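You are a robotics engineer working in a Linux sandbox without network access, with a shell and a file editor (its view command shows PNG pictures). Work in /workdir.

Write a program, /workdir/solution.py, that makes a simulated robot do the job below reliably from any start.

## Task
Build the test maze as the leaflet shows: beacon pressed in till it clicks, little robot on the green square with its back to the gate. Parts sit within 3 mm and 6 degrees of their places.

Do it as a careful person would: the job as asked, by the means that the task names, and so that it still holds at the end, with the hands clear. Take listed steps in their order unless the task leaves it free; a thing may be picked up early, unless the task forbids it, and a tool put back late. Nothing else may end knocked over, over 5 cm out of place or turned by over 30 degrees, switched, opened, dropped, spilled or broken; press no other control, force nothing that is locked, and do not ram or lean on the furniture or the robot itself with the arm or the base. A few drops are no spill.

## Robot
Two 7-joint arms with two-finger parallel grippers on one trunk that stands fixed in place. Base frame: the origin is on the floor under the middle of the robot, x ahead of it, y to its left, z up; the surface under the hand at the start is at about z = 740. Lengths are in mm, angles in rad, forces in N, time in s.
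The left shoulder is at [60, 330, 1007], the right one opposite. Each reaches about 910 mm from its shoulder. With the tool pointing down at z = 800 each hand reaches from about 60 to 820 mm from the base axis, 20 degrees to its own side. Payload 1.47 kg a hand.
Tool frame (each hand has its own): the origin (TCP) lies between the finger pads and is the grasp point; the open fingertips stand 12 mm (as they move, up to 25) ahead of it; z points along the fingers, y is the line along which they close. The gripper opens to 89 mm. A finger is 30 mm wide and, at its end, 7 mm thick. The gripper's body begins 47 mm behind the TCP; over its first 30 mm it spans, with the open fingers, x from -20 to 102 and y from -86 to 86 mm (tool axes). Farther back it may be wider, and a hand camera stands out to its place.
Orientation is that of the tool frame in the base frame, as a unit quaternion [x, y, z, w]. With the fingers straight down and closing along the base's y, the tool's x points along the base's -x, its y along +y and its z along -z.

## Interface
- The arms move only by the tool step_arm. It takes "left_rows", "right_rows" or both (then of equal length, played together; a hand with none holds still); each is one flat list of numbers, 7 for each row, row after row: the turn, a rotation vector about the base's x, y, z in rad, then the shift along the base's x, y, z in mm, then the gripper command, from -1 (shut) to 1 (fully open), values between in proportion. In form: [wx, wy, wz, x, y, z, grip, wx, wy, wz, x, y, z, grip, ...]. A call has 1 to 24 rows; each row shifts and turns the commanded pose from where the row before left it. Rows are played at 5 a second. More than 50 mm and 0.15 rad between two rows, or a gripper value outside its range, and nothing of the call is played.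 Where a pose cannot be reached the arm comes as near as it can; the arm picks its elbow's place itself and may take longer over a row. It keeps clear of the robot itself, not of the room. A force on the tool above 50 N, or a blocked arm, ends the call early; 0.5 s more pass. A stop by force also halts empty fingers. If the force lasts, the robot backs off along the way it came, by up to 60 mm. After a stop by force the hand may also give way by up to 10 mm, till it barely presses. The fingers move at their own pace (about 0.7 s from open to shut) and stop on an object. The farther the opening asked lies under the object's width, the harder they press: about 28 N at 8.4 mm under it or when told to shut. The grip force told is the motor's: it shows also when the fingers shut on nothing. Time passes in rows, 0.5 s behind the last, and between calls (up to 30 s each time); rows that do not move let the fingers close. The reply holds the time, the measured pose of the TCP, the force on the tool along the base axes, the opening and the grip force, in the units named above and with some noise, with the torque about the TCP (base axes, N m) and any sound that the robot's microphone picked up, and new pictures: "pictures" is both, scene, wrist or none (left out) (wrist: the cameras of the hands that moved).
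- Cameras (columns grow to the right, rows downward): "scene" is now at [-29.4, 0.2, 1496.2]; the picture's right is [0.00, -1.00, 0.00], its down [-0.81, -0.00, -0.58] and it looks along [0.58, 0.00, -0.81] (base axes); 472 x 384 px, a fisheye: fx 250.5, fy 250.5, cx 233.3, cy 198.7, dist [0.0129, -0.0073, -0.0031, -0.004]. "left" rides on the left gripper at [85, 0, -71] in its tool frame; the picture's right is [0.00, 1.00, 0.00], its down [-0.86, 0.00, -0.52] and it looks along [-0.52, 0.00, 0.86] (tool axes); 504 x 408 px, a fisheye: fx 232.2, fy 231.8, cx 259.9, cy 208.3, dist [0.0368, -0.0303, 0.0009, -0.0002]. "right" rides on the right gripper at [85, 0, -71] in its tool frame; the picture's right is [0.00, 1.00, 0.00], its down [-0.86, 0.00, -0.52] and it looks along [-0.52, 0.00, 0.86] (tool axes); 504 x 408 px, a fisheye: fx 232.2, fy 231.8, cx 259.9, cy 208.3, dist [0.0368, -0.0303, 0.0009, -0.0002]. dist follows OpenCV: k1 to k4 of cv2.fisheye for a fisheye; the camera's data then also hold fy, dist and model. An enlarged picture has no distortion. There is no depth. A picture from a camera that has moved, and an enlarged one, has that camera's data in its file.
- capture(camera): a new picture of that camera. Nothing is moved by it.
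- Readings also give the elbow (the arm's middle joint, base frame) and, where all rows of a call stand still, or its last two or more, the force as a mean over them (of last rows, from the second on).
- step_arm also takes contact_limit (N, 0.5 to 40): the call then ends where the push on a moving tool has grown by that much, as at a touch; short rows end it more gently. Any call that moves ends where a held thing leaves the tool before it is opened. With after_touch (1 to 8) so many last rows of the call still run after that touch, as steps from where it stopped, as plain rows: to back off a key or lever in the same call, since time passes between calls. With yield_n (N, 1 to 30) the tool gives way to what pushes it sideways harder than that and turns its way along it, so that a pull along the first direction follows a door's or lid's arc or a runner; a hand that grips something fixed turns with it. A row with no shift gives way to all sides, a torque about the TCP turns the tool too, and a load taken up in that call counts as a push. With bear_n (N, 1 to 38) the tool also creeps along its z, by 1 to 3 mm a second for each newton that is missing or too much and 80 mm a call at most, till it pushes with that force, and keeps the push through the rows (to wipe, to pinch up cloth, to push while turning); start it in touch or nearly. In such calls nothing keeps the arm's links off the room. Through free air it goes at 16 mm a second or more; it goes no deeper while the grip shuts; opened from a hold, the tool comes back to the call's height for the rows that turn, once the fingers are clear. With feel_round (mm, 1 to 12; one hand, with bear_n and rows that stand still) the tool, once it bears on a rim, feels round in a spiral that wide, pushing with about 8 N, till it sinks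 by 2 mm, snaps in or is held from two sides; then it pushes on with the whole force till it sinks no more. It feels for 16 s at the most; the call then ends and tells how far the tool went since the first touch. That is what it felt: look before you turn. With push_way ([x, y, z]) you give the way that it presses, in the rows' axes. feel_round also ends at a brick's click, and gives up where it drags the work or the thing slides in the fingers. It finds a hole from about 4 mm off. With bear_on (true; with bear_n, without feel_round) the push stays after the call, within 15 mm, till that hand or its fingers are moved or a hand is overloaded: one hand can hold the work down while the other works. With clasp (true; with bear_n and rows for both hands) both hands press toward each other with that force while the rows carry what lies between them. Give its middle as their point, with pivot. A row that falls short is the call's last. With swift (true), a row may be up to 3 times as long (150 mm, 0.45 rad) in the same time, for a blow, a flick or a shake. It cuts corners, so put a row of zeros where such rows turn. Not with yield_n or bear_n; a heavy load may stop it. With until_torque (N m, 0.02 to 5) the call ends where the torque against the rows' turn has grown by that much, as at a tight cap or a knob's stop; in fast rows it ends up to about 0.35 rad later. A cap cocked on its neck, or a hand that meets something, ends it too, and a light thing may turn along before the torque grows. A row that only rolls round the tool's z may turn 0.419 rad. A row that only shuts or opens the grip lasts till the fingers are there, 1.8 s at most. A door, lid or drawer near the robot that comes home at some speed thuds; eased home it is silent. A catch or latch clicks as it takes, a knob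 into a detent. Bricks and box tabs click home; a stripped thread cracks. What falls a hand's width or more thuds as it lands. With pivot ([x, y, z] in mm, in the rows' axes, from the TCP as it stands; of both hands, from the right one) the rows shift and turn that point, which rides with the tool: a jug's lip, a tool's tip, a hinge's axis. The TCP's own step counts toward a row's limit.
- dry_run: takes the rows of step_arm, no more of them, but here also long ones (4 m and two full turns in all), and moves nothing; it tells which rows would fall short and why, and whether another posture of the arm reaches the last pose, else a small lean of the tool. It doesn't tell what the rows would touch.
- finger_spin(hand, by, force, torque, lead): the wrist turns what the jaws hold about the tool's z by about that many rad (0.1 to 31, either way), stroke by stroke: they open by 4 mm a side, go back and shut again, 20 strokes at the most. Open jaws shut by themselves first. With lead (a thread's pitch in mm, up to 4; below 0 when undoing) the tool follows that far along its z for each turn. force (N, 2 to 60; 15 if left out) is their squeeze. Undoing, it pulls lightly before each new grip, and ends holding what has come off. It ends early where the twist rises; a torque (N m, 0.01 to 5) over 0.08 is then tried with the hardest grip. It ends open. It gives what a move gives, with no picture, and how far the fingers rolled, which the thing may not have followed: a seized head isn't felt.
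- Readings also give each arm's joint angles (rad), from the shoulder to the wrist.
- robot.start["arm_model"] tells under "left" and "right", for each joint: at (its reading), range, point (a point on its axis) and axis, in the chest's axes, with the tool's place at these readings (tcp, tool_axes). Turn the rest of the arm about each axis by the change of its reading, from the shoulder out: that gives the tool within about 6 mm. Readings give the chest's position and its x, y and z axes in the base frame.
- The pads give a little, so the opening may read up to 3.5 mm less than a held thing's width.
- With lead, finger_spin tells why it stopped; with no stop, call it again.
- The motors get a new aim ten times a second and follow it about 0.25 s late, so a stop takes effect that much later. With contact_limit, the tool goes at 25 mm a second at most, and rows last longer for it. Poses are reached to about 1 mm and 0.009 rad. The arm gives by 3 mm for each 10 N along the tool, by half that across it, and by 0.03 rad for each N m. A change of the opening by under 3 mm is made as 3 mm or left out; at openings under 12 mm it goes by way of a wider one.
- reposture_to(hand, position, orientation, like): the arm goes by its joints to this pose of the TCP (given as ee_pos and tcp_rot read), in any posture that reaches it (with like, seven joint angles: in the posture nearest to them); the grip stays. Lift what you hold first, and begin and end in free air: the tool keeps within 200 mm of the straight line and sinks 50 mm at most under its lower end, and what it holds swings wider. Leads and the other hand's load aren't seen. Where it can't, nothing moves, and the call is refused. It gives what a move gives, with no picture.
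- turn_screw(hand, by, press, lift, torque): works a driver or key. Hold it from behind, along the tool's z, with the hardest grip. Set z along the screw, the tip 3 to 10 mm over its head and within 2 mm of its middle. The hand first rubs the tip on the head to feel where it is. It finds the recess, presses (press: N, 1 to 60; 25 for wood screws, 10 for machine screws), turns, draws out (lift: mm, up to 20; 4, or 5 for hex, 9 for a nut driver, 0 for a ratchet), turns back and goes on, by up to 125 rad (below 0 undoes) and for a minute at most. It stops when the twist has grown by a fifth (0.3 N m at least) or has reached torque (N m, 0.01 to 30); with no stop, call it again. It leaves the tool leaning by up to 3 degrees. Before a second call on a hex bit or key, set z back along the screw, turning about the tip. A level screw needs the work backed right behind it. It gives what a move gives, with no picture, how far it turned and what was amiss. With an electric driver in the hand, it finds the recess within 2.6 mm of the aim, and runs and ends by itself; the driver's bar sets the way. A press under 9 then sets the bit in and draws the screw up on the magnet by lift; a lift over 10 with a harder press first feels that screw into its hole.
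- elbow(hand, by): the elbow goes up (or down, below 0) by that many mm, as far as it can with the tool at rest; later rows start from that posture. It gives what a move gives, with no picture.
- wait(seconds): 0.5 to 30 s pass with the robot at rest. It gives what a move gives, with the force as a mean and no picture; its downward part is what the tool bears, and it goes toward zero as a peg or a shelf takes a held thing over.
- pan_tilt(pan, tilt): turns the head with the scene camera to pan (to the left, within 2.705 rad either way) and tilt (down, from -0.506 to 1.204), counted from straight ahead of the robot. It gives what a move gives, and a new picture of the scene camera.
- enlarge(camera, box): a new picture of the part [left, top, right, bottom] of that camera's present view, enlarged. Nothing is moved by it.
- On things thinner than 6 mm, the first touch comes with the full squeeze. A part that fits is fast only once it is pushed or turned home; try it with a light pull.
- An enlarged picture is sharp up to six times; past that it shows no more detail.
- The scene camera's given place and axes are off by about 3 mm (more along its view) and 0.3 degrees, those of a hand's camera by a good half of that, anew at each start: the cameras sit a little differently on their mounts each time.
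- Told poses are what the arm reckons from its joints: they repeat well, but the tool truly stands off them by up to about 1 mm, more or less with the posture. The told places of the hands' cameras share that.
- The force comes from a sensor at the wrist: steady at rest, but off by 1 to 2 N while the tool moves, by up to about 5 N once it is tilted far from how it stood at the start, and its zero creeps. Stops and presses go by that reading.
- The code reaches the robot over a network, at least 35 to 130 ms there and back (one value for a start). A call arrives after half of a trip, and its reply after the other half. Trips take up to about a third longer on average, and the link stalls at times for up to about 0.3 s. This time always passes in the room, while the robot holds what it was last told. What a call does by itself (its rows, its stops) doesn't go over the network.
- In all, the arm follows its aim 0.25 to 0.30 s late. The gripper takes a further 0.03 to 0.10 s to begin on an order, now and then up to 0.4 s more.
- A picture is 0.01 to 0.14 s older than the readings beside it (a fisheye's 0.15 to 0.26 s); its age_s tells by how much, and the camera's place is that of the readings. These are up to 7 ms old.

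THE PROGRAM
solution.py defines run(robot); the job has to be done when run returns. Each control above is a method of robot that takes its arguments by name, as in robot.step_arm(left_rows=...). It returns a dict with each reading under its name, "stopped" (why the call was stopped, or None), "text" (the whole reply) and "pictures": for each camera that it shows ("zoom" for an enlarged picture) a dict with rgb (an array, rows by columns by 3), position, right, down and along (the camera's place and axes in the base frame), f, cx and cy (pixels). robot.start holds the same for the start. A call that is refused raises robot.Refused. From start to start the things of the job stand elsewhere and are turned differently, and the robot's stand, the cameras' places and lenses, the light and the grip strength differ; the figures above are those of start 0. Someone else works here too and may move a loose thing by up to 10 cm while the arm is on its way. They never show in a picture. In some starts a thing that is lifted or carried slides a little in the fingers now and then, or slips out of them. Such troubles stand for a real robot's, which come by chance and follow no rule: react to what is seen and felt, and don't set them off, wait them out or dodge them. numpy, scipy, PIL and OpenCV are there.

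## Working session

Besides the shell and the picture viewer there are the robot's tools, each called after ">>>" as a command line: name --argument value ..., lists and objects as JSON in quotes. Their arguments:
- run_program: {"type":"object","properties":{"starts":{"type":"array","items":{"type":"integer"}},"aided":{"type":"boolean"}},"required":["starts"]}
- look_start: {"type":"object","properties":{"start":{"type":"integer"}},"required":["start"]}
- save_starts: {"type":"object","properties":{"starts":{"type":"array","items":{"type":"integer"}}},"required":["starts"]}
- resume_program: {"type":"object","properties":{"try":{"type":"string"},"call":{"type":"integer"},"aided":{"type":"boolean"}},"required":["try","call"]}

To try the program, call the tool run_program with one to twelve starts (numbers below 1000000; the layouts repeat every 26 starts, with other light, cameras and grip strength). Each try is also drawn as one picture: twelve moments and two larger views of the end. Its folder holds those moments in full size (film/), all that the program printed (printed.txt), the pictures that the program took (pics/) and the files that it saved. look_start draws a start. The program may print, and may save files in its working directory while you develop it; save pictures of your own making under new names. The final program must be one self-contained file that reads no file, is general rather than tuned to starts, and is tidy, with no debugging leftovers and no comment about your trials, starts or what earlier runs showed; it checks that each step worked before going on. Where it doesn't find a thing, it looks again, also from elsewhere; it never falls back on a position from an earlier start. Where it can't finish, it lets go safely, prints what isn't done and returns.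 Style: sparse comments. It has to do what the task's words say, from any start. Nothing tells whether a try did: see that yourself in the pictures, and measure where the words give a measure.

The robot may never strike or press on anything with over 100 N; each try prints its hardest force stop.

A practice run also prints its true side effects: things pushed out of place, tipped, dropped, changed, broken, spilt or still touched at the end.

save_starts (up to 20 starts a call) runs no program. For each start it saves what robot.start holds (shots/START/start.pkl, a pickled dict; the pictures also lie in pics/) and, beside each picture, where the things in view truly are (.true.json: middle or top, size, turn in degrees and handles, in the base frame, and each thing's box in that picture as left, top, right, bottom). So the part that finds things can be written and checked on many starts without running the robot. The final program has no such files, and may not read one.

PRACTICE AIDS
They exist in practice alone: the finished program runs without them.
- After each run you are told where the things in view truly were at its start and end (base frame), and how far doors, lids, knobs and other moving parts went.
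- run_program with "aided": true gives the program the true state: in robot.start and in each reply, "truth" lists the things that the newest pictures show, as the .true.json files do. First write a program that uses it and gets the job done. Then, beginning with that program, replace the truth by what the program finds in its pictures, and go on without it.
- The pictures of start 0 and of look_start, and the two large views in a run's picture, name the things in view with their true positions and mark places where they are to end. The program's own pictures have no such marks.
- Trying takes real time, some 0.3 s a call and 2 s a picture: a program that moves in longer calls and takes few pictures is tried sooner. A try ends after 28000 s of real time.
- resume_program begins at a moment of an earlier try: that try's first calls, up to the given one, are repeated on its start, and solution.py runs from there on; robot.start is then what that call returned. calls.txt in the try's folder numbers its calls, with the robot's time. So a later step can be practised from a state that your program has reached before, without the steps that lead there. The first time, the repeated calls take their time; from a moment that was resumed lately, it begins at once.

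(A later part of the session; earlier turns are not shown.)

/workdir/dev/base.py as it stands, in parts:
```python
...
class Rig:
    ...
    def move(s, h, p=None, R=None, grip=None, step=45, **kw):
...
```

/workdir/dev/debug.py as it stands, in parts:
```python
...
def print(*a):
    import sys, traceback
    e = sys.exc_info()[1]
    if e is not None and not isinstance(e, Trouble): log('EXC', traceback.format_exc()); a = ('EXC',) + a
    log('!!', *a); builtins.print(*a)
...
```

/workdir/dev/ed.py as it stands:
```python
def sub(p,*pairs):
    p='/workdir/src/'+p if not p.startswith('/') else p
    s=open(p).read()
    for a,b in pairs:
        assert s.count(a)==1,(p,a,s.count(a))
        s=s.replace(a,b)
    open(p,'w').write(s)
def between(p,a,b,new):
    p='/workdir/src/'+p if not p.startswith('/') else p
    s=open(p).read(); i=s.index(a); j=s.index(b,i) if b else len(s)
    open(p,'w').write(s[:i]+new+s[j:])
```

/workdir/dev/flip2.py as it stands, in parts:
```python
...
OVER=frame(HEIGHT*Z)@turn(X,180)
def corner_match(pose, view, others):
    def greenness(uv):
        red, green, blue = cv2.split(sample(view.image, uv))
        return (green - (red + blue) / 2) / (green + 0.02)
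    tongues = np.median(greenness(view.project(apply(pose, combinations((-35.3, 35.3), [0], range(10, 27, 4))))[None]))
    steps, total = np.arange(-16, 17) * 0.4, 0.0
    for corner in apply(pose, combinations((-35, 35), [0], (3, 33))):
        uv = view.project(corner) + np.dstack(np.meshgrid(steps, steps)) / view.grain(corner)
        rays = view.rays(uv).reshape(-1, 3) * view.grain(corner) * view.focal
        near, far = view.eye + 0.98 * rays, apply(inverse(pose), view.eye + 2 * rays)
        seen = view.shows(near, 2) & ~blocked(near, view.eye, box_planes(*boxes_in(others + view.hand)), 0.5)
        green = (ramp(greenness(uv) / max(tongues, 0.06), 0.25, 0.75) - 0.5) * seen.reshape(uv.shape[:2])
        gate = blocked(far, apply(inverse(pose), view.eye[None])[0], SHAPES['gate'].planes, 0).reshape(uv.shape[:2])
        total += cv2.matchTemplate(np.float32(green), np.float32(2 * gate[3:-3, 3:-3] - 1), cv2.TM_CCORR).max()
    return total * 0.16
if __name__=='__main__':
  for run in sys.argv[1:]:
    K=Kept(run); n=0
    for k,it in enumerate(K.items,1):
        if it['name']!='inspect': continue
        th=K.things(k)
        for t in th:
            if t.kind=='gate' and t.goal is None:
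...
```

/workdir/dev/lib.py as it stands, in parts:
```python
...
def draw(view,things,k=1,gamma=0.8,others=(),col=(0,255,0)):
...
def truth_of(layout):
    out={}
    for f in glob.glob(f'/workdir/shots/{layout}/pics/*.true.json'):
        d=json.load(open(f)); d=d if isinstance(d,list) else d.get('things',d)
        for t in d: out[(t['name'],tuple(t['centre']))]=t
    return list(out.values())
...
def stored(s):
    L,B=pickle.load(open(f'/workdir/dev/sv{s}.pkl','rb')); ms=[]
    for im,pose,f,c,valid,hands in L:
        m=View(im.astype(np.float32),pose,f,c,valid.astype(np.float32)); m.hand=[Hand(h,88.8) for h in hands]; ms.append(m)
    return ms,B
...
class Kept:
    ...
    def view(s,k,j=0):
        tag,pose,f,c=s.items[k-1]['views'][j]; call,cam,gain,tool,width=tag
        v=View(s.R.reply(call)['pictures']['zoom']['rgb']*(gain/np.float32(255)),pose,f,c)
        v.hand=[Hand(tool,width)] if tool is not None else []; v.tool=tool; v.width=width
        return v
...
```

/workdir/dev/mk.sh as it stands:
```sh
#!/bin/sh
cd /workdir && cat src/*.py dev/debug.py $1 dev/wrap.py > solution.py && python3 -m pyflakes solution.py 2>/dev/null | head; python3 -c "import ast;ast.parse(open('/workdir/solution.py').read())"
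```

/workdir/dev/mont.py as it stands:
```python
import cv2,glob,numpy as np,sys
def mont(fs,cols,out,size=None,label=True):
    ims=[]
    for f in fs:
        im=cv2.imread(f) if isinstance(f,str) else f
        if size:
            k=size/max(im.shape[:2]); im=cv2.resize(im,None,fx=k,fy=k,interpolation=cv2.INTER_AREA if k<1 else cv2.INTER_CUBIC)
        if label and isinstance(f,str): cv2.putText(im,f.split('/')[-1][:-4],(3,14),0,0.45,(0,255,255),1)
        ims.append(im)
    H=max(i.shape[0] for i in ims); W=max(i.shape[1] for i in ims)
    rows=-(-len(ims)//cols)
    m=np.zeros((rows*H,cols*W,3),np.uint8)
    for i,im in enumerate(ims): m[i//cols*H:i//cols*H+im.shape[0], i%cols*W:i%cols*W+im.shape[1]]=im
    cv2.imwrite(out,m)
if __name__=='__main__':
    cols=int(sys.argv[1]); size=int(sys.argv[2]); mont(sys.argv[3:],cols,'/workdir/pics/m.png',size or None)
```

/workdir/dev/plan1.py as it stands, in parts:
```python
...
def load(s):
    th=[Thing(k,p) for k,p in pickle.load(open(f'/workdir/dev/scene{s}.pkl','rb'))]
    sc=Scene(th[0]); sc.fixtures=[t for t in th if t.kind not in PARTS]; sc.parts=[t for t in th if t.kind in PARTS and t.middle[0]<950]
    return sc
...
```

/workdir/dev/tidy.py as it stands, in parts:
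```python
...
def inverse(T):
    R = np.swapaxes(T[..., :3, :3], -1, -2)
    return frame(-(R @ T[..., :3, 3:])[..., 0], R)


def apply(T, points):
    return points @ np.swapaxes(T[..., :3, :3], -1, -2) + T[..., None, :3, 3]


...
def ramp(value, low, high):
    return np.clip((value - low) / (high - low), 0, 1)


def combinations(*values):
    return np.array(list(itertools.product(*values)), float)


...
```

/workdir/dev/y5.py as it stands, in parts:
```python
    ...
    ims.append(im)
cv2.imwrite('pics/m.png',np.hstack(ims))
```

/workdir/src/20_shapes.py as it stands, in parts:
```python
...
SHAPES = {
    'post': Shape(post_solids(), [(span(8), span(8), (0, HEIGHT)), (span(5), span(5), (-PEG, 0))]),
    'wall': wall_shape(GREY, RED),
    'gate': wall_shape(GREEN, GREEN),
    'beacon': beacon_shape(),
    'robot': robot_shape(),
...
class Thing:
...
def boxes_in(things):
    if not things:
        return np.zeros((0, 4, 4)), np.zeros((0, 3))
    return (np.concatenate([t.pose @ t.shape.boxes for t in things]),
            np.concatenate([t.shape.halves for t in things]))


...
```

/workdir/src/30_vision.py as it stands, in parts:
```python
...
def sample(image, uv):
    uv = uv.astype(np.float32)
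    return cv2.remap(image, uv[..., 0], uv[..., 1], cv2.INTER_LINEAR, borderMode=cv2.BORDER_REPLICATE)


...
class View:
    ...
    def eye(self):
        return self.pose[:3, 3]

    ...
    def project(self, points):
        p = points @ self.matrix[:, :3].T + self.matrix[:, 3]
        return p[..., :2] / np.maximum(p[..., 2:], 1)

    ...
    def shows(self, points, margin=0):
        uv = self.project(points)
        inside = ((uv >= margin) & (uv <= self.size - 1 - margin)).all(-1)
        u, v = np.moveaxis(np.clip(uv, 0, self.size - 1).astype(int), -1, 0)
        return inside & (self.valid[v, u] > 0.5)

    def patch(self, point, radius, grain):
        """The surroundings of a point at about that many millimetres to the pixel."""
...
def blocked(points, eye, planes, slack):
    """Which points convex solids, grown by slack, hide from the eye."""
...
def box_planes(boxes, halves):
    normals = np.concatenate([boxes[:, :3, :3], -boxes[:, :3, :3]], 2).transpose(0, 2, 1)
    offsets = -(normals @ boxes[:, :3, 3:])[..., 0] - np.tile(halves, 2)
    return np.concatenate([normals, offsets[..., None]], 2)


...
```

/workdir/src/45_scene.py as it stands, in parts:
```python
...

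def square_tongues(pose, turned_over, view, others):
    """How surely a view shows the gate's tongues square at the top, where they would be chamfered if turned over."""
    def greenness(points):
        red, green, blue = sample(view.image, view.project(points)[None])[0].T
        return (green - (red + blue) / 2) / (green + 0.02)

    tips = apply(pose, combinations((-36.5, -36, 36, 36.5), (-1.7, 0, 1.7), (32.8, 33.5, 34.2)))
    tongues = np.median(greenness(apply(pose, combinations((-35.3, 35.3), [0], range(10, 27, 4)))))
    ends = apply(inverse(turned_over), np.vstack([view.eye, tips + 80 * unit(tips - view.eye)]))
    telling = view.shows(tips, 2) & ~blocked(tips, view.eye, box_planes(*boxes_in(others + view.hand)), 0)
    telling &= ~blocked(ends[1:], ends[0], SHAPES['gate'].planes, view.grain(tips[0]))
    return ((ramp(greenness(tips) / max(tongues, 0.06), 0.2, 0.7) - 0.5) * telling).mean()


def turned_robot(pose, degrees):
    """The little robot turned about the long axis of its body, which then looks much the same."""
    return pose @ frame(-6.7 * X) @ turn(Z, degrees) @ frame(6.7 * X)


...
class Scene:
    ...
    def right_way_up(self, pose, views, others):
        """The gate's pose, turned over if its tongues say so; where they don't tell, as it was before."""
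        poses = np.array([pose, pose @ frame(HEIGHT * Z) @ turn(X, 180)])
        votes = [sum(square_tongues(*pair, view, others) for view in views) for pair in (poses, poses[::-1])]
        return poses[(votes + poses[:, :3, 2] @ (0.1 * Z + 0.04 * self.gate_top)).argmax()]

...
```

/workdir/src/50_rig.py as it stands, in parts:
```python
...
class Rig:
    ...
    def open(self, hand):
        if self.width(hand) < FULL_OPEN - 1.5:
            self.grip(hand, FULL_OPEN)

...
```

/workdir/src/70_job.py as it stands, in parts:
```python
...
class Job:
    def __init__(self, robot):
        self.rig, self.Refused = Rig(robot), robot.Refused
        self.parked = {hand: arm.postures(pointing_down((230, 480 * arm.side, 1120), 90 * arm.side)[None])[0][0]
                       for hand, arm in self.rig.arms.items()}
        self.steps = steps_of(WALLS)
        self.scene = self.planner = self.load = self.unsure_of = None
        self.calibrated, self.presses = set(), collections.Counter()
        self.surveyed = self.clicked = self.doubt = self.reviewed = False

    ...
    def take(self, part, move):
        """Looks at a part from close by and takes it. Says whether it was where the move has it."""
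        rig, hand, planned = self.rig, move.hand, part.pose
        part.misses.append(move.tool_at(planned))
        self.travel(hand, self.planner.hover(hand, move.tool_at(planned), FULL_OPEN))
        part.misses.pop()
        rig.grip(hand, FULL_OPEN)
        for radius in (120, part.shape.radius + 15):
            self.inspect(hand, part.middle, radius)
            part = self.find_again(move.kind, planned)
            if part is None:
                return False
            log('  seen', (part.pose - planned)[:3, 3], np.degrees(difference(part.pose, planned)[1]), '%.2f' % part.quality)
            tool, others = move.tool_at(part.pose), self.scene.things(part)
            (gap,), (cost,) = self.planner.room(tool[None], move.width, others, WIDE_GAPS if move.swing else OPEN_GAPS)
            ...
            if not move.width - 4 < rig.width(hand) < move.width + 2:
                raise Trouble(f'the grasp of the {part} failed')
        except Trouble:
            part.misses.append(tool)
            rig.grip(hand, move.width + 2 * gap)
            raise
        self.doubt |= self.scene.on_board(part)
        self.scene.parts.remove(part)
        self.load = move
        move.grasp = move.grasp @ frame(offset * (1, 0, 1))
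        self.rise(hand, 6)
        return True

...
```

```bash
cd /workdir && export OMP_NUM_THREADS=1 && (python3 dev/flip2.py 038_start130 038_start132 038_start133 038_start134 038_start135 038_start136 038_start137 038_start138 038_start139 038_start140 > dev/o1.txt & python3 dev/flip2.py 037_start104 037_start105 037_start106 037_start108 037_start109 037_start110 037_start113 037_start114 037_start116 > dev/o2.txt; wait); cat dev/o1.txt dev/o2.txt | awk '{print}' | cut -c1-120
```

```text
start130 68 [ 464. -304.  757.] [0. 0. 1.] grain 0.90 face 0.31 rel  0.04 match   2.24  t 0.12
start130 70 [ 464. -304.  757.] [0. 0. 1.] grain 0.36 face 0.34 rel -0.05 match   0.57  t 0.11
start130 78 [ 463. -305.  757.] [-0.  0.  1.] grain 0.75 face 0.55 rel  0.07 match   3.67  t 0.11
start130 98 [ 466. -304.  757.] [-0. -0.  1.] grain 0.80 face 0.39 rel  0.00 match   4.16  t 0.12
start130 169 [ 464. -304.  757.] [-0.  0.  1.] grain 0.84 face 0.02 rel  0.00 match   0.47  t 0.11
start130 171 [ 464. -304.  757.] [-0. -0.  1.] grain 0.33 face 0.01 rel  0.21 match   6.89  t 0.13
start132 98 [ 711. -222.  757.] [-0. -0.  1.] grain 0.78 face 0.72 rel  0.08 match  14.88  t 0.12
start132 118 [ 711. -222.  757.] [-0. -0.  1.] grain 0.75 face 0.08 rel -0.03 match  -4.22  t 0.11
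start132 138 [ 711. -222.  757.] [-0. -0.  1.] grain 2.75 face 0.43 rel  0.00 match   1.60  t 0.11
start132 181 [ 711. -222.  757.] [-0. -0.  1.] grain 0.87 face 0.01 rel  0.02 match   2.66  t 0.12
start132 183 [ 711. -222.  757.] [ 0. -0.  1.] grain 0.30 face 0.00 rel  0.17 match   8.51  t 0.11
start133 48 [414. -54. 757.] [-0.  0.  1.] grain 2.09 face 0.07 rel  0.00 match   0.80  t 0.12
start133 66 [414. -54. 757.] [-0.  0.  1.] grain 0.98 face 0.19 rel  0.00 match   3.82  t 0.12
start133 85 [414. -54. 757.] [-0.  0.  1.] grain 0.85 face 0.75 rel  0.01 match   1.24  t 0.12
start133 116 [414. -54. 757.] [-0.  0.  1.] grain 1.04 face 0.45 rel  0.00 match   3.10  t 0.11
start133 156 [414. -54. 757.] [-0.  0.  1.] grain 1.77 face 0.74 rel  0.00 match   1.98  t 0.12
start133 192 [414. -54. 757.] [-0.  0.  1.] grain 1.79 face 0.83 rel  0.00 match  19.17  t 0.11
start133 196 [414. -54. 757.] [-0.  0.  1.] grain 0.72 face 0.41 rel  0.11 match  14.99  t 0.11
start133 200 [414. -54. 757.] [-0.  0.  1.] grain 0.74 face 0.42 rel  0.11 match  15.22  t 0.11
start133 202 [414. -54. 757.] [-0.  0.  1.] grain 1.01 face 0.19 rel  0.00 match   0.15  t 0.11
start133 212 [414. -54. 757.] [-0.  0.  1.] grain 1.06 face 0.10 rel  0.00 match   2.57  t 0.11
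start133 221 [414. -53. 757.] [ 0. -0.  1.] grain 0.72 face 0.01 rel  0.03 match   4.25  t 0.12
start133 223 [413. -53. 757.] [ 0. -0.  1.] grain 0.32 face 0.00 rel  0.11 match   6.09  t 0.09
start134 96 [ 365. -342.  757.] [0. 0. 1.] grain 1.27 face 0.79 rel -0.00 match   4.62  t 0.11
start134 98 [ 365. -342.  757.] [0. 0. 1.] grain 0.47 face 0.88 rel  0.39 match  13.38  t 0.10
start134 116 [ 365. -342.  757.] [0. 0. 1.] grain 0.91 face 0.49 rel  0.04 match   5.96  t 0.10
start134 126 [ 365. -342.  757.] [0. 0. 1.] grain 1.03 face 0.36 rel  0.00 match   9.39  t 0.10
start134 136 [ 365. -342.  757.] [0. 0. 1.] grain 1.09 face 0.05 rel  0.00 match   3.45  t 0.11
start134 163 [ 366. -342.  757.] [-0.  0.  1.] grain 0.72 face 0.01 rel  0.02 match   3.74  t 0.11
start134 165 [ 366. -342.  757.] [-0.  0.  1.] grain 0.33 face 0.00 rel  0.19 match   7.02  t 0.11
start135 90 [ 612. -366.  763.] [ 0.   -0.15  0.99] grain 0.88 face 0.33 rel  0.00 match   2.35  t 0.11
start135 100 [ 612. -366.  763.] [ 0.   -0.15  0.99] grain 1.17 face 0.47 rel  0.00 match  -6.39  t 0.10
start135 102 [ 612. -366.  763.] [ 0.   -0.15  0.99] grain 0.45 face 0.52 rel  0.00 match   0.00  t 0.10
start135 120 [ 611. -365.  762.] [ 0.   -0.16  0.99] grain 0.67 face 0.30 rel  0.21 match   5.72  t 0.10
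start135 130 [ 611. -365.  762.] [ 0.   -0.16  0.99] grain 0.70 face 0.58 rel  0.00 match   0.00  t 0.10
start135 169 [ 611. -366.  762.] [-0.01 -0.15  0.99] grain 0.93 face 0.01 rel  0.03 match   2.51  t 0.09
start135 171 [ 610. -367.  763.] [-0.01 -0.17  0.99] grain 0.31 face 0.01 rel  0.01 match   6.32  t 0.10
start136 68 [ 417. -161.  757.] [ 0. -0.  1.] grain 0.87 face 0.69 rel  0.00 match   6.00  t 0.11
start136 78 [ 416. -160.  757.] [ 0. -0.  1.] grain 1.18 face 0.11 rel  0.00 match   5.76  t 0.11
start136 80 [ 416. -160.  757.] [ 0. -0.  1.] grain 0.45 face 0.12 rel  0.00 match   0.78  t 0.11
start136 98 [ 416. -160.  757.] [ 0. -0.  1.] grain 1.51 face 0.53 rel  0.00 match   5.05  t 0.11
start136 147 [ 416. -160.  757.] [0. 0. 1.] grain 0.84 face 0.01 rel  0.04 match   9.86  t 0.11
start136 149 [ 417. -160.  757.] [0. 0. 1.] grain 0.32 face 0.00 rel  0.17 match   8.33  t 0.11
start137 58 [ 616. -183.  761.] [-0.05  0.12  0.99] grain 0.88 face 0.75 rel  0.00 match  -1.93  t 0.11
start137 126 [ 616. -183.  761.] [-0.05  0.12  0.99] grain 0.62 face 0.43 rel  0.00 match   0.00  t 0.12
start137 148 [ 616. -183.  761.] [-0.05  0.12  0.99] grain 1.07 face 0.53 rel  0.00 match  14.56  t 0.11
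start137 177 [ 616. -177.  765.] [ 0. -0.  1.] grain 0.86 face 0.04 rel -0.04 match  -7.50  t 0.11
start137 179 [ 616. -175.  764.] [0.   0.04 1.  ] grain 0.33 face 0.01 rel  0.10 match   3.62  t 0.11
start137 192 [375. 300. 757.] [0. 0. 1.] grain 0.49 face 0.01 rel  0.00 match   3.49  t 0.11
start137 195 [375. 301. 757.] [ 0. -0.  1.] grain 0.73 face 0.01 rel  0.01 match   1.29  t 0.11
start137 197 [375. 300. 757.] [0. 0. 1.] grain 0.33 face 0.01 rel  0.20 match   7.36  t 0.11
start138 66 [ 374. -351.  757.] [-0.  0.  1.] grain 1.19 face 0.70 rel  0.00 match  12.57  t 0.11
start138 105 [ 374. -351.  757.] [-0.  0.  1.] grain 1.23 face 0.36 rel  0.00 match   1.99  t 0.10
start138 145 [ 374. -351.  757.] [-0.  0.  1.] grain 0.84 face 0.21 rel  0.00 match   3.42  t 0.11
start138 149 [ 374. -351.  757.] [-0.  0.  1.] grain 0.94 face 0.29 rel  0.00 match  -1.35  t 0.11
start138 153 [ 374. -351.  757.] [-0.  0.  1.] grain 0.94 face 0.29 rel  0.00 match   0.15  t 0.11
start138 155 [ 374. -351.  757.] [-0.  0.  1.] grain 1.16 face 0.22 rel  0.00 match   1.84  t 0.10
start138 174 [ 375. -352.  757.] [ 0. -0.  1.] grain 0.91 face 0.00 rel  0.00 match   5.89  t 0.10
start138 176 [ 375. -352.  757.] [ 0. -0.  1.] grain 0.31 face 0.00 rel  0.21 match   6.11  t 0.12
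start139 78 [ 439. -350.  758.] [0. 0. 1.] grain 0.54 face 0.10 rel  0.00 match   5.12  t 0.10
start139 108 [ 439. -351.  757.] [-0. -0.  1.] grain 0.94 face 0.66 rel  0.11 match   4.43  t 0.11
start139 110 [ 439. -351.  757.] [-0. -0.  1.] grain 0.40 face 0.75 rel  0.15 match   6.05  t 0.10
start139 118 [ 440. -350.  757.] [0. 0. 1.] grain 0.88 face 0.58 rel  0.06 match  11.82  t 0.10
start139 128 [ 440. -350.  757.] [0. 0. 1.] grain 1.41 face 0.60 rel  0.00 match   6.63  t 0.10
start139 147 [ 439. -350.  757.] [0. 0. 1.] grain 0.71 face 0.00 rel -0.01 match   0.76  t 0.12
start139 149 [ 439. -350.  757.] [0. 0. 1.] grain 0.32 face 0.00 rel  0.16 match   5.78  t 0.12
start140 50 [400. -80. 757.] [0. 0. 1.] grain 1.16 face 0.17 rel  0.00 match   1.23  t 0.13
start140 78 [400. -79. 756.] [ 0. -0.  1.] grain 1.11 face 0.32 rel  0.00 match  -2.49  t 0.11
start140 80 [400. -79. 756.] [ 0. -0.  1.] grain 0.38 face 0.36 rel -0.00 match  -1.52  t 0.11
start140 98 [400. -79. 756.] [ 0. -0.  1.] grain 0.92 face 0.69 rel  0.00 match   6.47  t 0.12
start140 147 [400. -80. 757.] [ 0. -0.  1.] grain 0.88 face 0.01 rel  0.00 match   4.40  t 0.11
start140 149 [400. -80. 757.] [ 0. -0.  1.] grain 0.30 face 0.01 rel  0.20 match   6.19  t 0.11
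start104 75 [ 464. -303.  757.] [ 0. -0.  1.] grain 1.06 face 0.34 rel  0.04 match   1.49  t 0.11
start104 77 [ 464. -303.  757.] [ 0. -0.  1.] grain 0.37 face 0.37 rel  0.05 match  -0.04  t 0.10
start104 85 [ 465. -305.  757.] [-0.  0.  1.] grain 0.72 face 0.55 rel  0.07 match   5.79  t 0.11
start104 95 [ 465. -305.  757.] [-0.  0.  1.] grain 1.22 face 0.89 rel  0.01 match   6.10  t 0.11
start104 105 [ 464. -305.  757.] [-0.  0.  1.] grain 0.81 face 0.39 rel  0.00 match   4.81  t 0.11
start104 164 [ 463. -303.  757.] [-0. -0.  1.] grain 0.88 face 0.01 rel -0.01 match   4.07  t 0.12
start104 166 [ 464. -304.  757.] [0. 0. 1.] grain 0.32 face 0.01 rel  0.12 match   6.22  t 0.11
start105 100 [ 535. -372.  744.] [-0.09  1.    0.  ] grain 0.74 face 0.80 rel -0.06 match  -7.22  t 0.11
start105 132 [ 535. -372.  744.] [-0.09  1.    0.  ] grain 0.92 face 0.65 rel  0.00 match   0.34  t 0.12
start105 136 [ 535. -372.  744.] [-0.09  1.    0.  ] grain 1.62 face 0.69 rel  0.00 match  -6.49  t 0.11
start105 141 [ 535. -372.  744.] [-0.09  1.    0.  ] grain 1.53 face 0.53 rel  0.00 match  -0.84  t 0.11
start105 161 [ 534. -370.  743.] [-0.09  1.    0.  ] grain 0.80 face 0.99 rel -0.27 match  -7.99  t 0.12
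start105 163 [ 534. -371.  744.] [-0.09  1.    0.  ] grain 0.37 face 0.97 rel -0.47 match -13.81  t 0.11
start105 169 [ 351. -300.  757.] [ 0. -0.  1.] grain 0.61 face 0.67 rel  0.18 match  11.56  t 0.11
start105 171 [ 351. -301.  757.] [0. 0. 1.] grain 0.75 face 0.00 rel  0.02 match   0.72  t 0.12
start105 173 [ 351. -301.  757.] [ 0. -0.  1.] grain 0.32 face 0.00 rel  0.21 match   8.89  t 0.11
start105 205 [ 350. -300.  757.] [-0.  0.  1.] grain 0.47 face 0.00 rel  0.04 match   0.20  t 0.11
start105 208 [ 350. -300.  757.] [ 0. -0.  1.] grain 0.75 face 0.00 rel  0.02 match   2.26  t 0.11
start105 210 [ 350. -300.  757.] [ 0. -0.  1.] grain 0.32 face 0.00 rel  0.21 match   8.78  t 0.12
start106 96 [ 711. -223.  756.] [-0. -0.  1.] grain 0.78 face 0.72 rel  0.12 match  17.80  t 0.11
start106 116 [ 711. -223.  756.] [-0. -0.  1.] grain 0.75 face 0.09 rel  0.08 match   2.73  t 0.11
start106 136 [ 711. -223.  756.] [-0. -0.  1.] grain 2.74 face 0.42 rel  0.00 match   1.44  t 0.11
start106 165 [ 711. -223.  756.] [ 0. -0.  1.] grain 0.89 face 0.01 rel  0.02 match   4.43  t 0.10
start106 167 [ 711. -223.  756.] [ 0. -0.  1.] grain 0.30 face 0.00 rel  0.20 match   6.10  t 0.12
start108 90 [ 366. -343.  757.] [0. 0. 1.] grain 0.82 face 0.47 rel  0.01 match  10.02  t 0.11
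start108 92 [ 366. -343.  757.] [0. 0. 1.] grain 0.88 face 0.46 rel  0.01 match   8.70  t 0.12
start108 111 [ 366. -342.  757.] [0. 0. 1.] grain 1.29 face 0.79 rel  0.00 match   5.94  t 0.12
start108 113 [ 366. -342.  757.] [0. 0. 1.] grain 0.47 face 0.87 rel  0.34 match  13.14  t 0.11
start108 131 [ 366. -342.  757.] [0. 0. 1.] grain 0.89 face 0.48 rel  0.04 match  11.81  t 0.13
start108 141 [ 366. -342.  757.] [0. 0. 1.] grain 0.95 face 0.32 rel  0.00 match   3.70  t 0.12
start108 170 [ 366. -343.  757.] [ 0. -0.  1.] grain 0.91 face 0.00 rel  0.00 match   6.49  t 0.12
start108 172 [ 366. -343.  757.] [ 0. -0.  1.] grain 0.31 face 0.00 rel  0.21 match   7.03  t 0.11
start109 76 [ 611. -367.  762.] [ 0.01 -0.15  0.99] grain 0.99 face 0.34 rel  0.00 match  -0.18  t 0.11
start109 86 [ 611. -367.  762.] [ 0.01 -0.15  0.99] grain 1.25 face 0.48 rel  0.00 match  -2.81  t 0.11
start109 88 [ 611. -367.  762.] [ 0.01 -0.15  0.99] grain 0.45 face 0.50 rel  0.00 match  -0.08  t 0.11
start109 106 [ 611. -366.  762.] [ 0.   -0.15  0.99] grain 0.68 face 0.32 rel  0.21 match   4.74  t 0.11
start109 116 [ 611. -366.  762.] [ 0.   -0.15  0.99] grain 0.75 face 0.59 rel  0.00 match   0.00  t 0.10
start109 155 [ 611. -368.  765.] [ 0. -0.  1.] grain 0.91 face 0.03 rel  0.00 match   9.31  t 0.11
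start109 157 [ 611. -367.  763.] [ 0.01 -0.05  1.  ] grain 0.33 face 0.00 rel  0.07 match   6.43  t 0.11
start110 45 [ 416. -160.  757.] [ 0. -0.  1.] grain 0.98 face 0.39 rel  0.00 match   9.02  t 0.11
start110 50 [ 416. -160.  757.] [ 0. -0.  1.] grain 1.68 face 0.54 rel  0.00 match  -0.11  t 0.11
start110 88 [ 416. -160.  757.] [ 0. -0.  1.] grain 0.94 face 0.69 rel  0.03 match   6.90  t 0.11
start110 98 [ 417. -159.  757.] [ 0. -0.  1.] grain 0.98 face 0.11 rel  0.00 match   6.64  t 0.11
start110 100 [ 417. -159.  757.] [ 0. -0.  1.] grain 0.42 face 0.13 rel  0.04 match   4.24  t 0.11
start110 107 [ 417. -159.  757.] [ 0. -0.  1.] grain 1.20 face 0.67 rel  0.00 match   9.95  t 0.10
start110 140 [ 417. -159.  757.] [ 0. -0.  1.] grain 1.65 face 0.54 rel  0.00 match   4.27  t 0.10
start110 144 [ 417. -159.  757.] [ 0. -0.  1.] grain 0.76 face 0.34 rel  0.04 match  11.71  t 0.10
start110 151 [ 417. -159.  757.] [ 0. -0.  1.] grain 1.27 face 0.70 rel  0.00 match   9.15  t 0.11
start110 183 [ 417. -159.  757.] [ 0. -0.  1.] grain 1.30 face 0.60 rel  0.00 match   2.40  t 0.11
start110 207 [ 417. -159.  757.] [ 0. -0.  1.] grain 0.93 face 0.81 rel -0.01 match   5.49  t 0.11
start110 248 [ 417. -159.  757.] [ 0. -0.  1.] grain 0.87 face 0.01 rel  0.01 match   7.76  t 0.12
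start110 250 [ 417. -160.  757.] [0. 0. 1.] grain 0.32 face 0.01 rel  0.12 match   7.57  t 0.11
start113 76 [ 439. -351.  757.] [0. 0. 1.] grain 0.60 face 0.11 rel  0.00 match   5.46  t 0.11
start113 131 [ 439. -352.  757.] [-0. -0.  1.] grain 0.88 face 0.64 rel  0.11 match   4.65  t 0.10
start113 133 [ 439. -352.  757.] [-0. -0.  1.] grain 0.40 face 0.73 rel  0.26 match   9.86  t 0.11
start113 141 [ 440. -351.  757.] [0. 0. 1.] grain 0.91 face 0.58 rel  0.06 match  12.35  t 0.11
start113 151 [ 440. -351.  757.] [0. 0. 1.] grain 1.45 face 0.60 rel  0.00 match   3.72  t 0.11
start113 170 [ 439. -352.  757.] [0. 0. 1.] grain 0.87 face 0.01 rel  0.00 match   7.46  t 0.10
start113 172 [ 439. -352.  757.] [ 0. -0.  1.] grain 0.32 face 0.01 rel  0.17 match   5.39  t 0.11
start114 49 [399. -79. 757.] [-0.  0.  1.] grain 1.06 face 0.15 rel  0.00 match   4.40  t 0.11
start114 86 [401. -79. 757.] [0. 0. 1.] grain 1.67 face 0.79 rel  0.00 match   0.00  t 0.10
start116 40 [337. -28. 758.] [ 0. -0.  1.] grain 0.73 face 0.47 rel  0.04 match   2.70  t 0.11
start116 49 [339. -28. 758.] [ 0. -0.  1.] grain 1.18 face 0.32 rel  0.00 match   4.46  t 0.10
start116 51 [339. -28. 758.] [ 0. -0.  1.] grain 0.36 face 0.35 rel  0.08 match   2.58  t 0.11
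start116 79 [339. -28. 758.] [ 0. -0.  1.] grain 1.23 face 0.76 rel  0.01 match   8.27  t 0.11
start116 109 [339. -28. 758.] [ 0. -0.  1.] grain 1.22 face 0.90 rel  0.02 match   2.43  t 0.12
start116 159 [339. -28. 758.] [ 0. -0.  1.] grain 0.99 face 0.78 rel  0.02 match   3.04  t 0.13
start116 168 [337. -28. 758.] [-0.  0.  1.] grain 0.73 face 0.01 rel  0.04 match   4.91  t 0.13
start116 170 [337. -28. 758.] [ 0. -0.  1.] grain 0.33 face 0.01 rel  0.21 match   8.04  t 0.11
```

```bash
cd /workdir && export OMP_NUM_THREADS=1 && cat > dev/e1.py <<'EOF'
exec(open('/workdir/dev/ed.py').read())
between('src/45_scene.py','def square_tongues(','def turned_robot(','''def corner_match(pose, view, others):
    """How well the gate's corners match the green in a view; its tongues are chamfered at the foot only."""
    def greenness(uv):
        red, green, blue = cv2.split(sample(view.image, uv))
        return (green - (red + blue) / 2) / (green + 0.02)

    tongues = np.median(greenness(view.project(apply(pose, combinations((-35.3, 35.3), [0], range(10, 27, 4))))[None]))
    window, total = 0.4 * np.dstack(np.mgrid[-16:17, -16:17]), 0.0
    for corner in apply(pose, combinations((-35, 35), [0], (3, 33))):
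        grain = view.grain(corner)
        uv = view.project(corner) + window / grain
        rays = view.rays(uv).reshape(-1, 3) * grain * view.focal
        near, far = view.eye + 0.98 * rays, apply(inverse(pose), view.eye + 2 * rays)
        seen = view.shows(near, 2) & ~blocked(near, view.eye, box_planes(*boxes_in(others + view.hand)), 0.5)
        green = (ramp(greenness(uv) / max(tongues, 0.06), 0.25, 0.75) - 0.5) * seen.reshape(uv.shape[:2])
        gate = blocked(far, apply(inverse(pose), view.eye[None])[0], SHAPES['gate'].planes, 0).reshape(green.shape)
        matches = cv2.matchTemplate(np.float32(green), np.float32(2 * gate[3:-3, 3:-3] - 1), cv2.TM_CCORR)
        total += matches.max() * 0.16 * min(1, 0.4 / grain) ** 2
    return total


''')
sub('src/45_scene.py',('''        votes = [sum(square_tongues(*pair, view, others) for view in views) for pair in (poses, poses[::-1])]
        return poses[(votes + poses[:, :3, 2] @ (0.1 * Z + 0.04 * self.gate_top)).argmax()]''','''        matches = [sum(corner_match(pose, view, others) for view in views) for pose in poses]
        return poses[(matches + poses[:, :3, 2] @ (0.5 * Z + 1.2 * self.gate_top)).argmax()]'''))
sub('src/70_job.py',('''        part.misses.pop()
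''','''        self.approaches += 1
        if self.approaches < 3:
            part.misses.pop()
'''),('''        self.load = move
        move.grasp = move.grasp''','''        self.load, self.approaches = move, 0
        move.grasp = move.grasp'''),('''        self.calibrated, self.presses = set(), collections.Counter()
''','''        self.calibrated, self.presses, self.approaches = set(), collections.Counter(), 0
'''))
EOF
cat dev/ed.py; python3 dev/e1.py; sed -n 36,66p src/45_scene.py; cat dev/detect.py
```

```text
def sub(p,*pairs):
    p='/workdir/src/'+p if not p.startswith('/') else p
    s=open(p).read()
    for a,b in pairs:
        assert s.count(a)==1,(p,a,s.count(a))
        s=s.replace(a,b)
    open(p,'w').write(s)
def between(p,a,b,new):
    p='/workdir/src/'+p if not p.startswith('/') else p
    s=open(p).read(); i=s.index(a); j=s.index(b,i) if b else len(s)
    open(p,'w').write(s[:i]+new+s[j:])


def square_tongues(pose, turned_over, view, others):
    """How surely a view shows the gate's tongues square at the top, where they would be chamfered if turned over."""
    def greenness(points):
        red, green, blue = sample(view.image, view.project(points)[None])[0].T
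        return (green - (red + blue) / 2) / (green + 0.02)

    tips = apply(pose, combinations((-36.5, -36, 36, 36.5), (-1.7, 0, 1.7), (32.8, 33.5, 34.2)))
    tongues = np.median(greenness(apply(pose, combinations((-35.3, 35.3), [0], range(10, 27, 4)))))
    ends = apply(inverse(turned_over), np.vstack([view.eye, tips + 80 * unit(tips - view.eye)]))
    telling = view.shows(tips, 2) & ~blocked(tips, view.eye, box_planes(*boxes_in(others + view.hand)), 0)
    telling &= ~blocked(ends[1:], ends[0], SHAPES['gate'].planes, view.grain(tips[0]))
    return ((ramp(greenness(tips) / max(tongues, 0.06), 0.2, 0.7) - 0.5) * telling).mean()


def turned_robot(pose, degrees):
    """The little robot turned about the long axis of its body, which then looks much the same."""
    return pose @ frame(-6.7 * X) @ turn(Z, degrees) @ frame(6.7 * X)


def lowest(kind, pose):
    return apply(pose, SHAPES[kind].corners)[..., 2].min(-1)


class Scene:
    """The fixtures and the parts, as last seen."""

    def __init__(self, board):
        self.board, self.fixtures, self.parts = board, [board], []
        self.table = board.pose[2, 3] - SLAB
exec(open('/workdir/dev/lib.py').read())
for s in map(int,sys.argv[1:]):
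    ms,B=stored(s); t=time.time()
    sc=Scene(Thing('board',B)); sc.find_edges(ms[0]); sc.find_fixtures(ms); t1=time.time()-t
    sc.discover(ms)
    print(s,'t %.1f %.1f'%(t1,time.time()-t),sc.limits[1],[(f.kind[:4],*(f.pose[:2,3]-B[:2,3]).round().tolist(),round(float(heading(f.pose)),1)) for f in sc.fixtures[1:]])
    left=list(sc.parts); errs=[]
    for tr in truth_of(s):
        kind,c,yaw,tilt=truthpose(tr)
        if kind not in PARTS: continue
        near=[p for p in left if p.kind==kind and norm(p.middle-c)<15]
        if not near: print('   MISSING',kind,c,yaw,tilt); continue
        p=min(near,key=lambda p:norm(p.middle-c)); left.remove(p)
        e=p.middle-c; dl=lean(p.pose)-tilt
        errs.append(e)
        if norm(e)>3 or abs(dl)>3 or p.quality<.5: print('   off',kind,c,e.round(1),'lean',lean(p.pose).round(1),tilt,'q %.2f'%p.quality)
    for p in left: print('   EXTRA',p,lean(p.pose).round(),'q %.2f'%p.quality)
    pickle.dump([(t.kind,t.pose) for t in sc.things()],open(f'/workdir/dev/scene{s}.pkl','wb'))
    if len(sys.argv)==2:
        cv2.imwrite('/workdir/pics/a.png',draw(ms[0],sc.things()))
        cv2.imwrite('/workdir/pics/b.png',np.hstack([draw(m,sc.things()) for m in ms[1:]]))Traceback (most recent call last):
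  File "/workdir/dev/e1.py", line 2, in <module>
    between('src/45_scene.py','def square_tongues(','def turned_robot(','''def corner_match(pose, view, others):
    ~~~~~~~^^^^^^^^^^^^^^^^^^^^^^^^^^^^^^^^^^^^^^^^^^^^^^^^^^^^^^^^^^^^^^^^^^^^^^^^^^^^^^^^^^^^^^^^^^^^^^^^^^^^^
        """How well the gate's corners match the green in a view; its tongues are chamfered at the foot only."""
        ^^^^^^^^^^^^^^^^^^^^^^^^^^^^^^^^^^^^^^^^^^^^^^^^^^^^^^^^^^^^^^^^^^^^^^^^^^^^^^^^^^^^^^^^^^^^^^^^^^^^^^^^
    ...<18 lines>...
    
    
    ''')
    ^^^^
  File "<string>", line 10, in between
FileNotFoundError: [Errno 2] No such file or directory: '/workdir/src/src/45_scene.py'
```

```bash
cd /workdir && export OMP_NUM_THREADS=1 && sed -i "s#'src/#'#g" dev/e1.py && python3 dev/e1.py && (python3 dev/detect.py 0 1 2 3 4 5 > dev/o1.txt 2>&1 & python3 dev/detect.py 6 7 8 9 10 11 12 > dev/o2.txt 2>&1; wait); cat dev/o1.txt dev/o2.txt | cut -c1-170
```

```text
0 t 2.4 14.0 [-638  619] [('leaf', 191.0, 120.0, -3.1), ('wall', -1.0, -301.0, 0.1), ('post', -16.0, 300.0, -0.0)]
1 t 2.1 15.0 [-628  634] [('leaf', 176.0, 26.0, 3.2), ('wall', -1.0, -299.0, 0.1), ('post', -16.0, 300.0, 0.0)]
2 t 2.0 15.6 [-641  630] [('leaf', 192.0, 58.0, -0.5), ('wall', -2.0, -301.0, -0.1), ('post', -16.0, 300.0, 0.0)]
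3 t 2.0 13.0 [-592  633] [('leaf', 174.0, 30.0, -1.7), ('wall', -2.0, -301.0, 0.0), ('post', -16.0, 300.0, -0.0)]
4 t 1.9 13.8 [-633  589] [('leaf', 196.0, -0.0, 0.1), ('wall', -1.0, -300.0, 0.3), ('post', -16.0, 300.0, 0.0)]
   off post [778. 123. 763.] [-1.1 -0.   0. ] lean 0.0 0 q 0.47
   EXTRA beacon at [777, 50, 752] 90.0 q 0.70
5 t 1.8 13.6 [-636  637] [('leaf', 196.0, 16.0, 1.8), ('wall', -1.0, -301.0, 0.0), ('post', -16.0, 300.0, -0.0)]
6 t 2.2 14.5 [-538  640] [('leaf', 178.0, 45.0, -1.1), ('wall', -1.0, -300.0, 0.1), ('post', -16.0, 300.0, -0.0)]
7 t 2.0 15.8 [-588  648] [('leaf', 198.0, 69.0, -0.1), ('wall', -1.0, -300.0, 0.0), ('post', -16.0, 300.0, -0.0)]
8 t 2.0 13.0 [-636  633] [('leaf', 196.0, -0.0, 0.0), ('wall', -1.0, -300.0, 0.1), ('post', -16.0, 300.0, -0.0)]
9 t 2.0 13.2 [-634  592] [('leaf', 170.0, 43.0, -0.3), ('wall', -2.0, -300.0, 0.1), ('post', -16.0, 300.0, -0.0)]
10 t 2.0 13.1 [-629  638] [('leaf', 199.0, 3.0, 1.2), ('wall', -2.0, -300.0, 0.2), ('post', -16.0, 300.0, -0.0)]
   off post [623. 206. 766.] [-1.4  0.4 -3. ] lean 0.3 0 q 0.70
11 t 1.7 13.9 [-638  540] [('leaf', 190.0, -22.0, 3.5), ('wall', -1.0, -300.0, -0.0), ('post', -16.0, 300.0, 0.0)]
12 t 1.9 13.6 [-592  627] [('leaf', 192.0, 46.0, -2.3), ('wall', -1.0, -301.0, 0.1), ('post', -16.0, 300.0, -0.0)]
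   EXTRA post at [500, 298, 767] 87.0 q 0.51
```

```bash
cd /workdir && export OMP_NUM_THREADS=1 && cat > dev/y6.py <<'EOF'
exec(open('/workdir/dev/lib.py').read())
ms,B=stored(12); th=[Thing(k,p) for k,p in pickle.load(open('dev/scene12.pkl','rb'))]
print([str(t) for t in th if t.kind=='post'])
print([(t['name'],t['centre'],t['tilt']) for t in truth_of(12) if 'post' in t['name']])
ims=[]
for m in ms:
    p=m.patch(np.array([520,298,767.]),90,0.05)
    if p is None: continue
    a=draw(p,[t for t in th if t.kind=='post'],2)
    im=np.zeros((560,560,3),np.uint8); a=a[:560,:560]; im[:a.shape[0],:a.shape[1]]=a; ims.append(im)
cv2.imwrite('pics/m.png',np.hstack(ims))
EOF
python3 dev/y6.py
```

```text
['post at [434, -25, 763]', 'post at [548, 448, 763]', 'post at [777, 445, 763]', 'post at [531, 557, 763]', 'post at [334, 367, 763]', 'post at [344, 85, 763]', 'post at [500, 298, 767]']
[('maze post', [778.0, 445.0, 763.0], 0), ('maze post', [533.0, 557.0, 763.0], 0), ('maze post', [550.0, 448.0, 763.0], 0), ('maze post', [335.0, 367.0, 763.0], 0), ('maze post', [345.0, 85.0, 763.0], 0), ('maze post', [435.0, -25.0, 763.0], 0)]
```

View /workdir/pics/m.png

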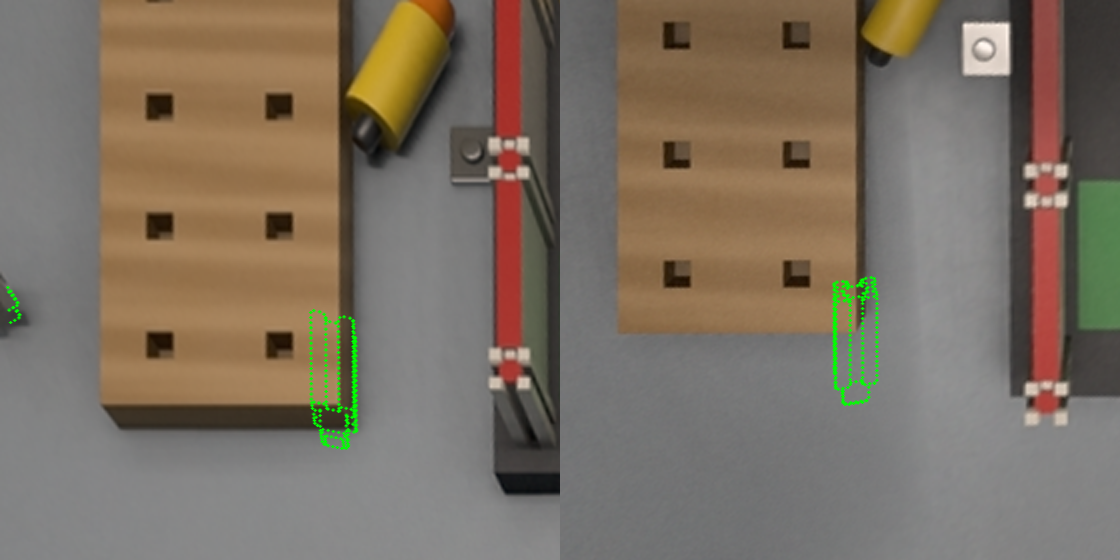

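```bash
cd /workdir && sh dev/mk.sh && python3 -c "import ast;ast.parse(open('solution.py').read())" && cat dev/brief.sh
```

```text
#!/bin/sh
for d in "$@"; do echo == $d; grep -v '^   \[k\|  board\|  descend\|  load\|  seen\|  carried\| aim \|  grip\|  release\|  fits\| placed\| dip\| seat\|  bear\|^survey\|heard: snap\|held thing left' $d/debug.txt | cut -c1-150 | grep -v "^MOVE [a-z]* at \[[-0-9, ]*\] 0 \[('[a-z]*', [0-9]*, 0, [0-5]\.[0-9])\]"; done
```

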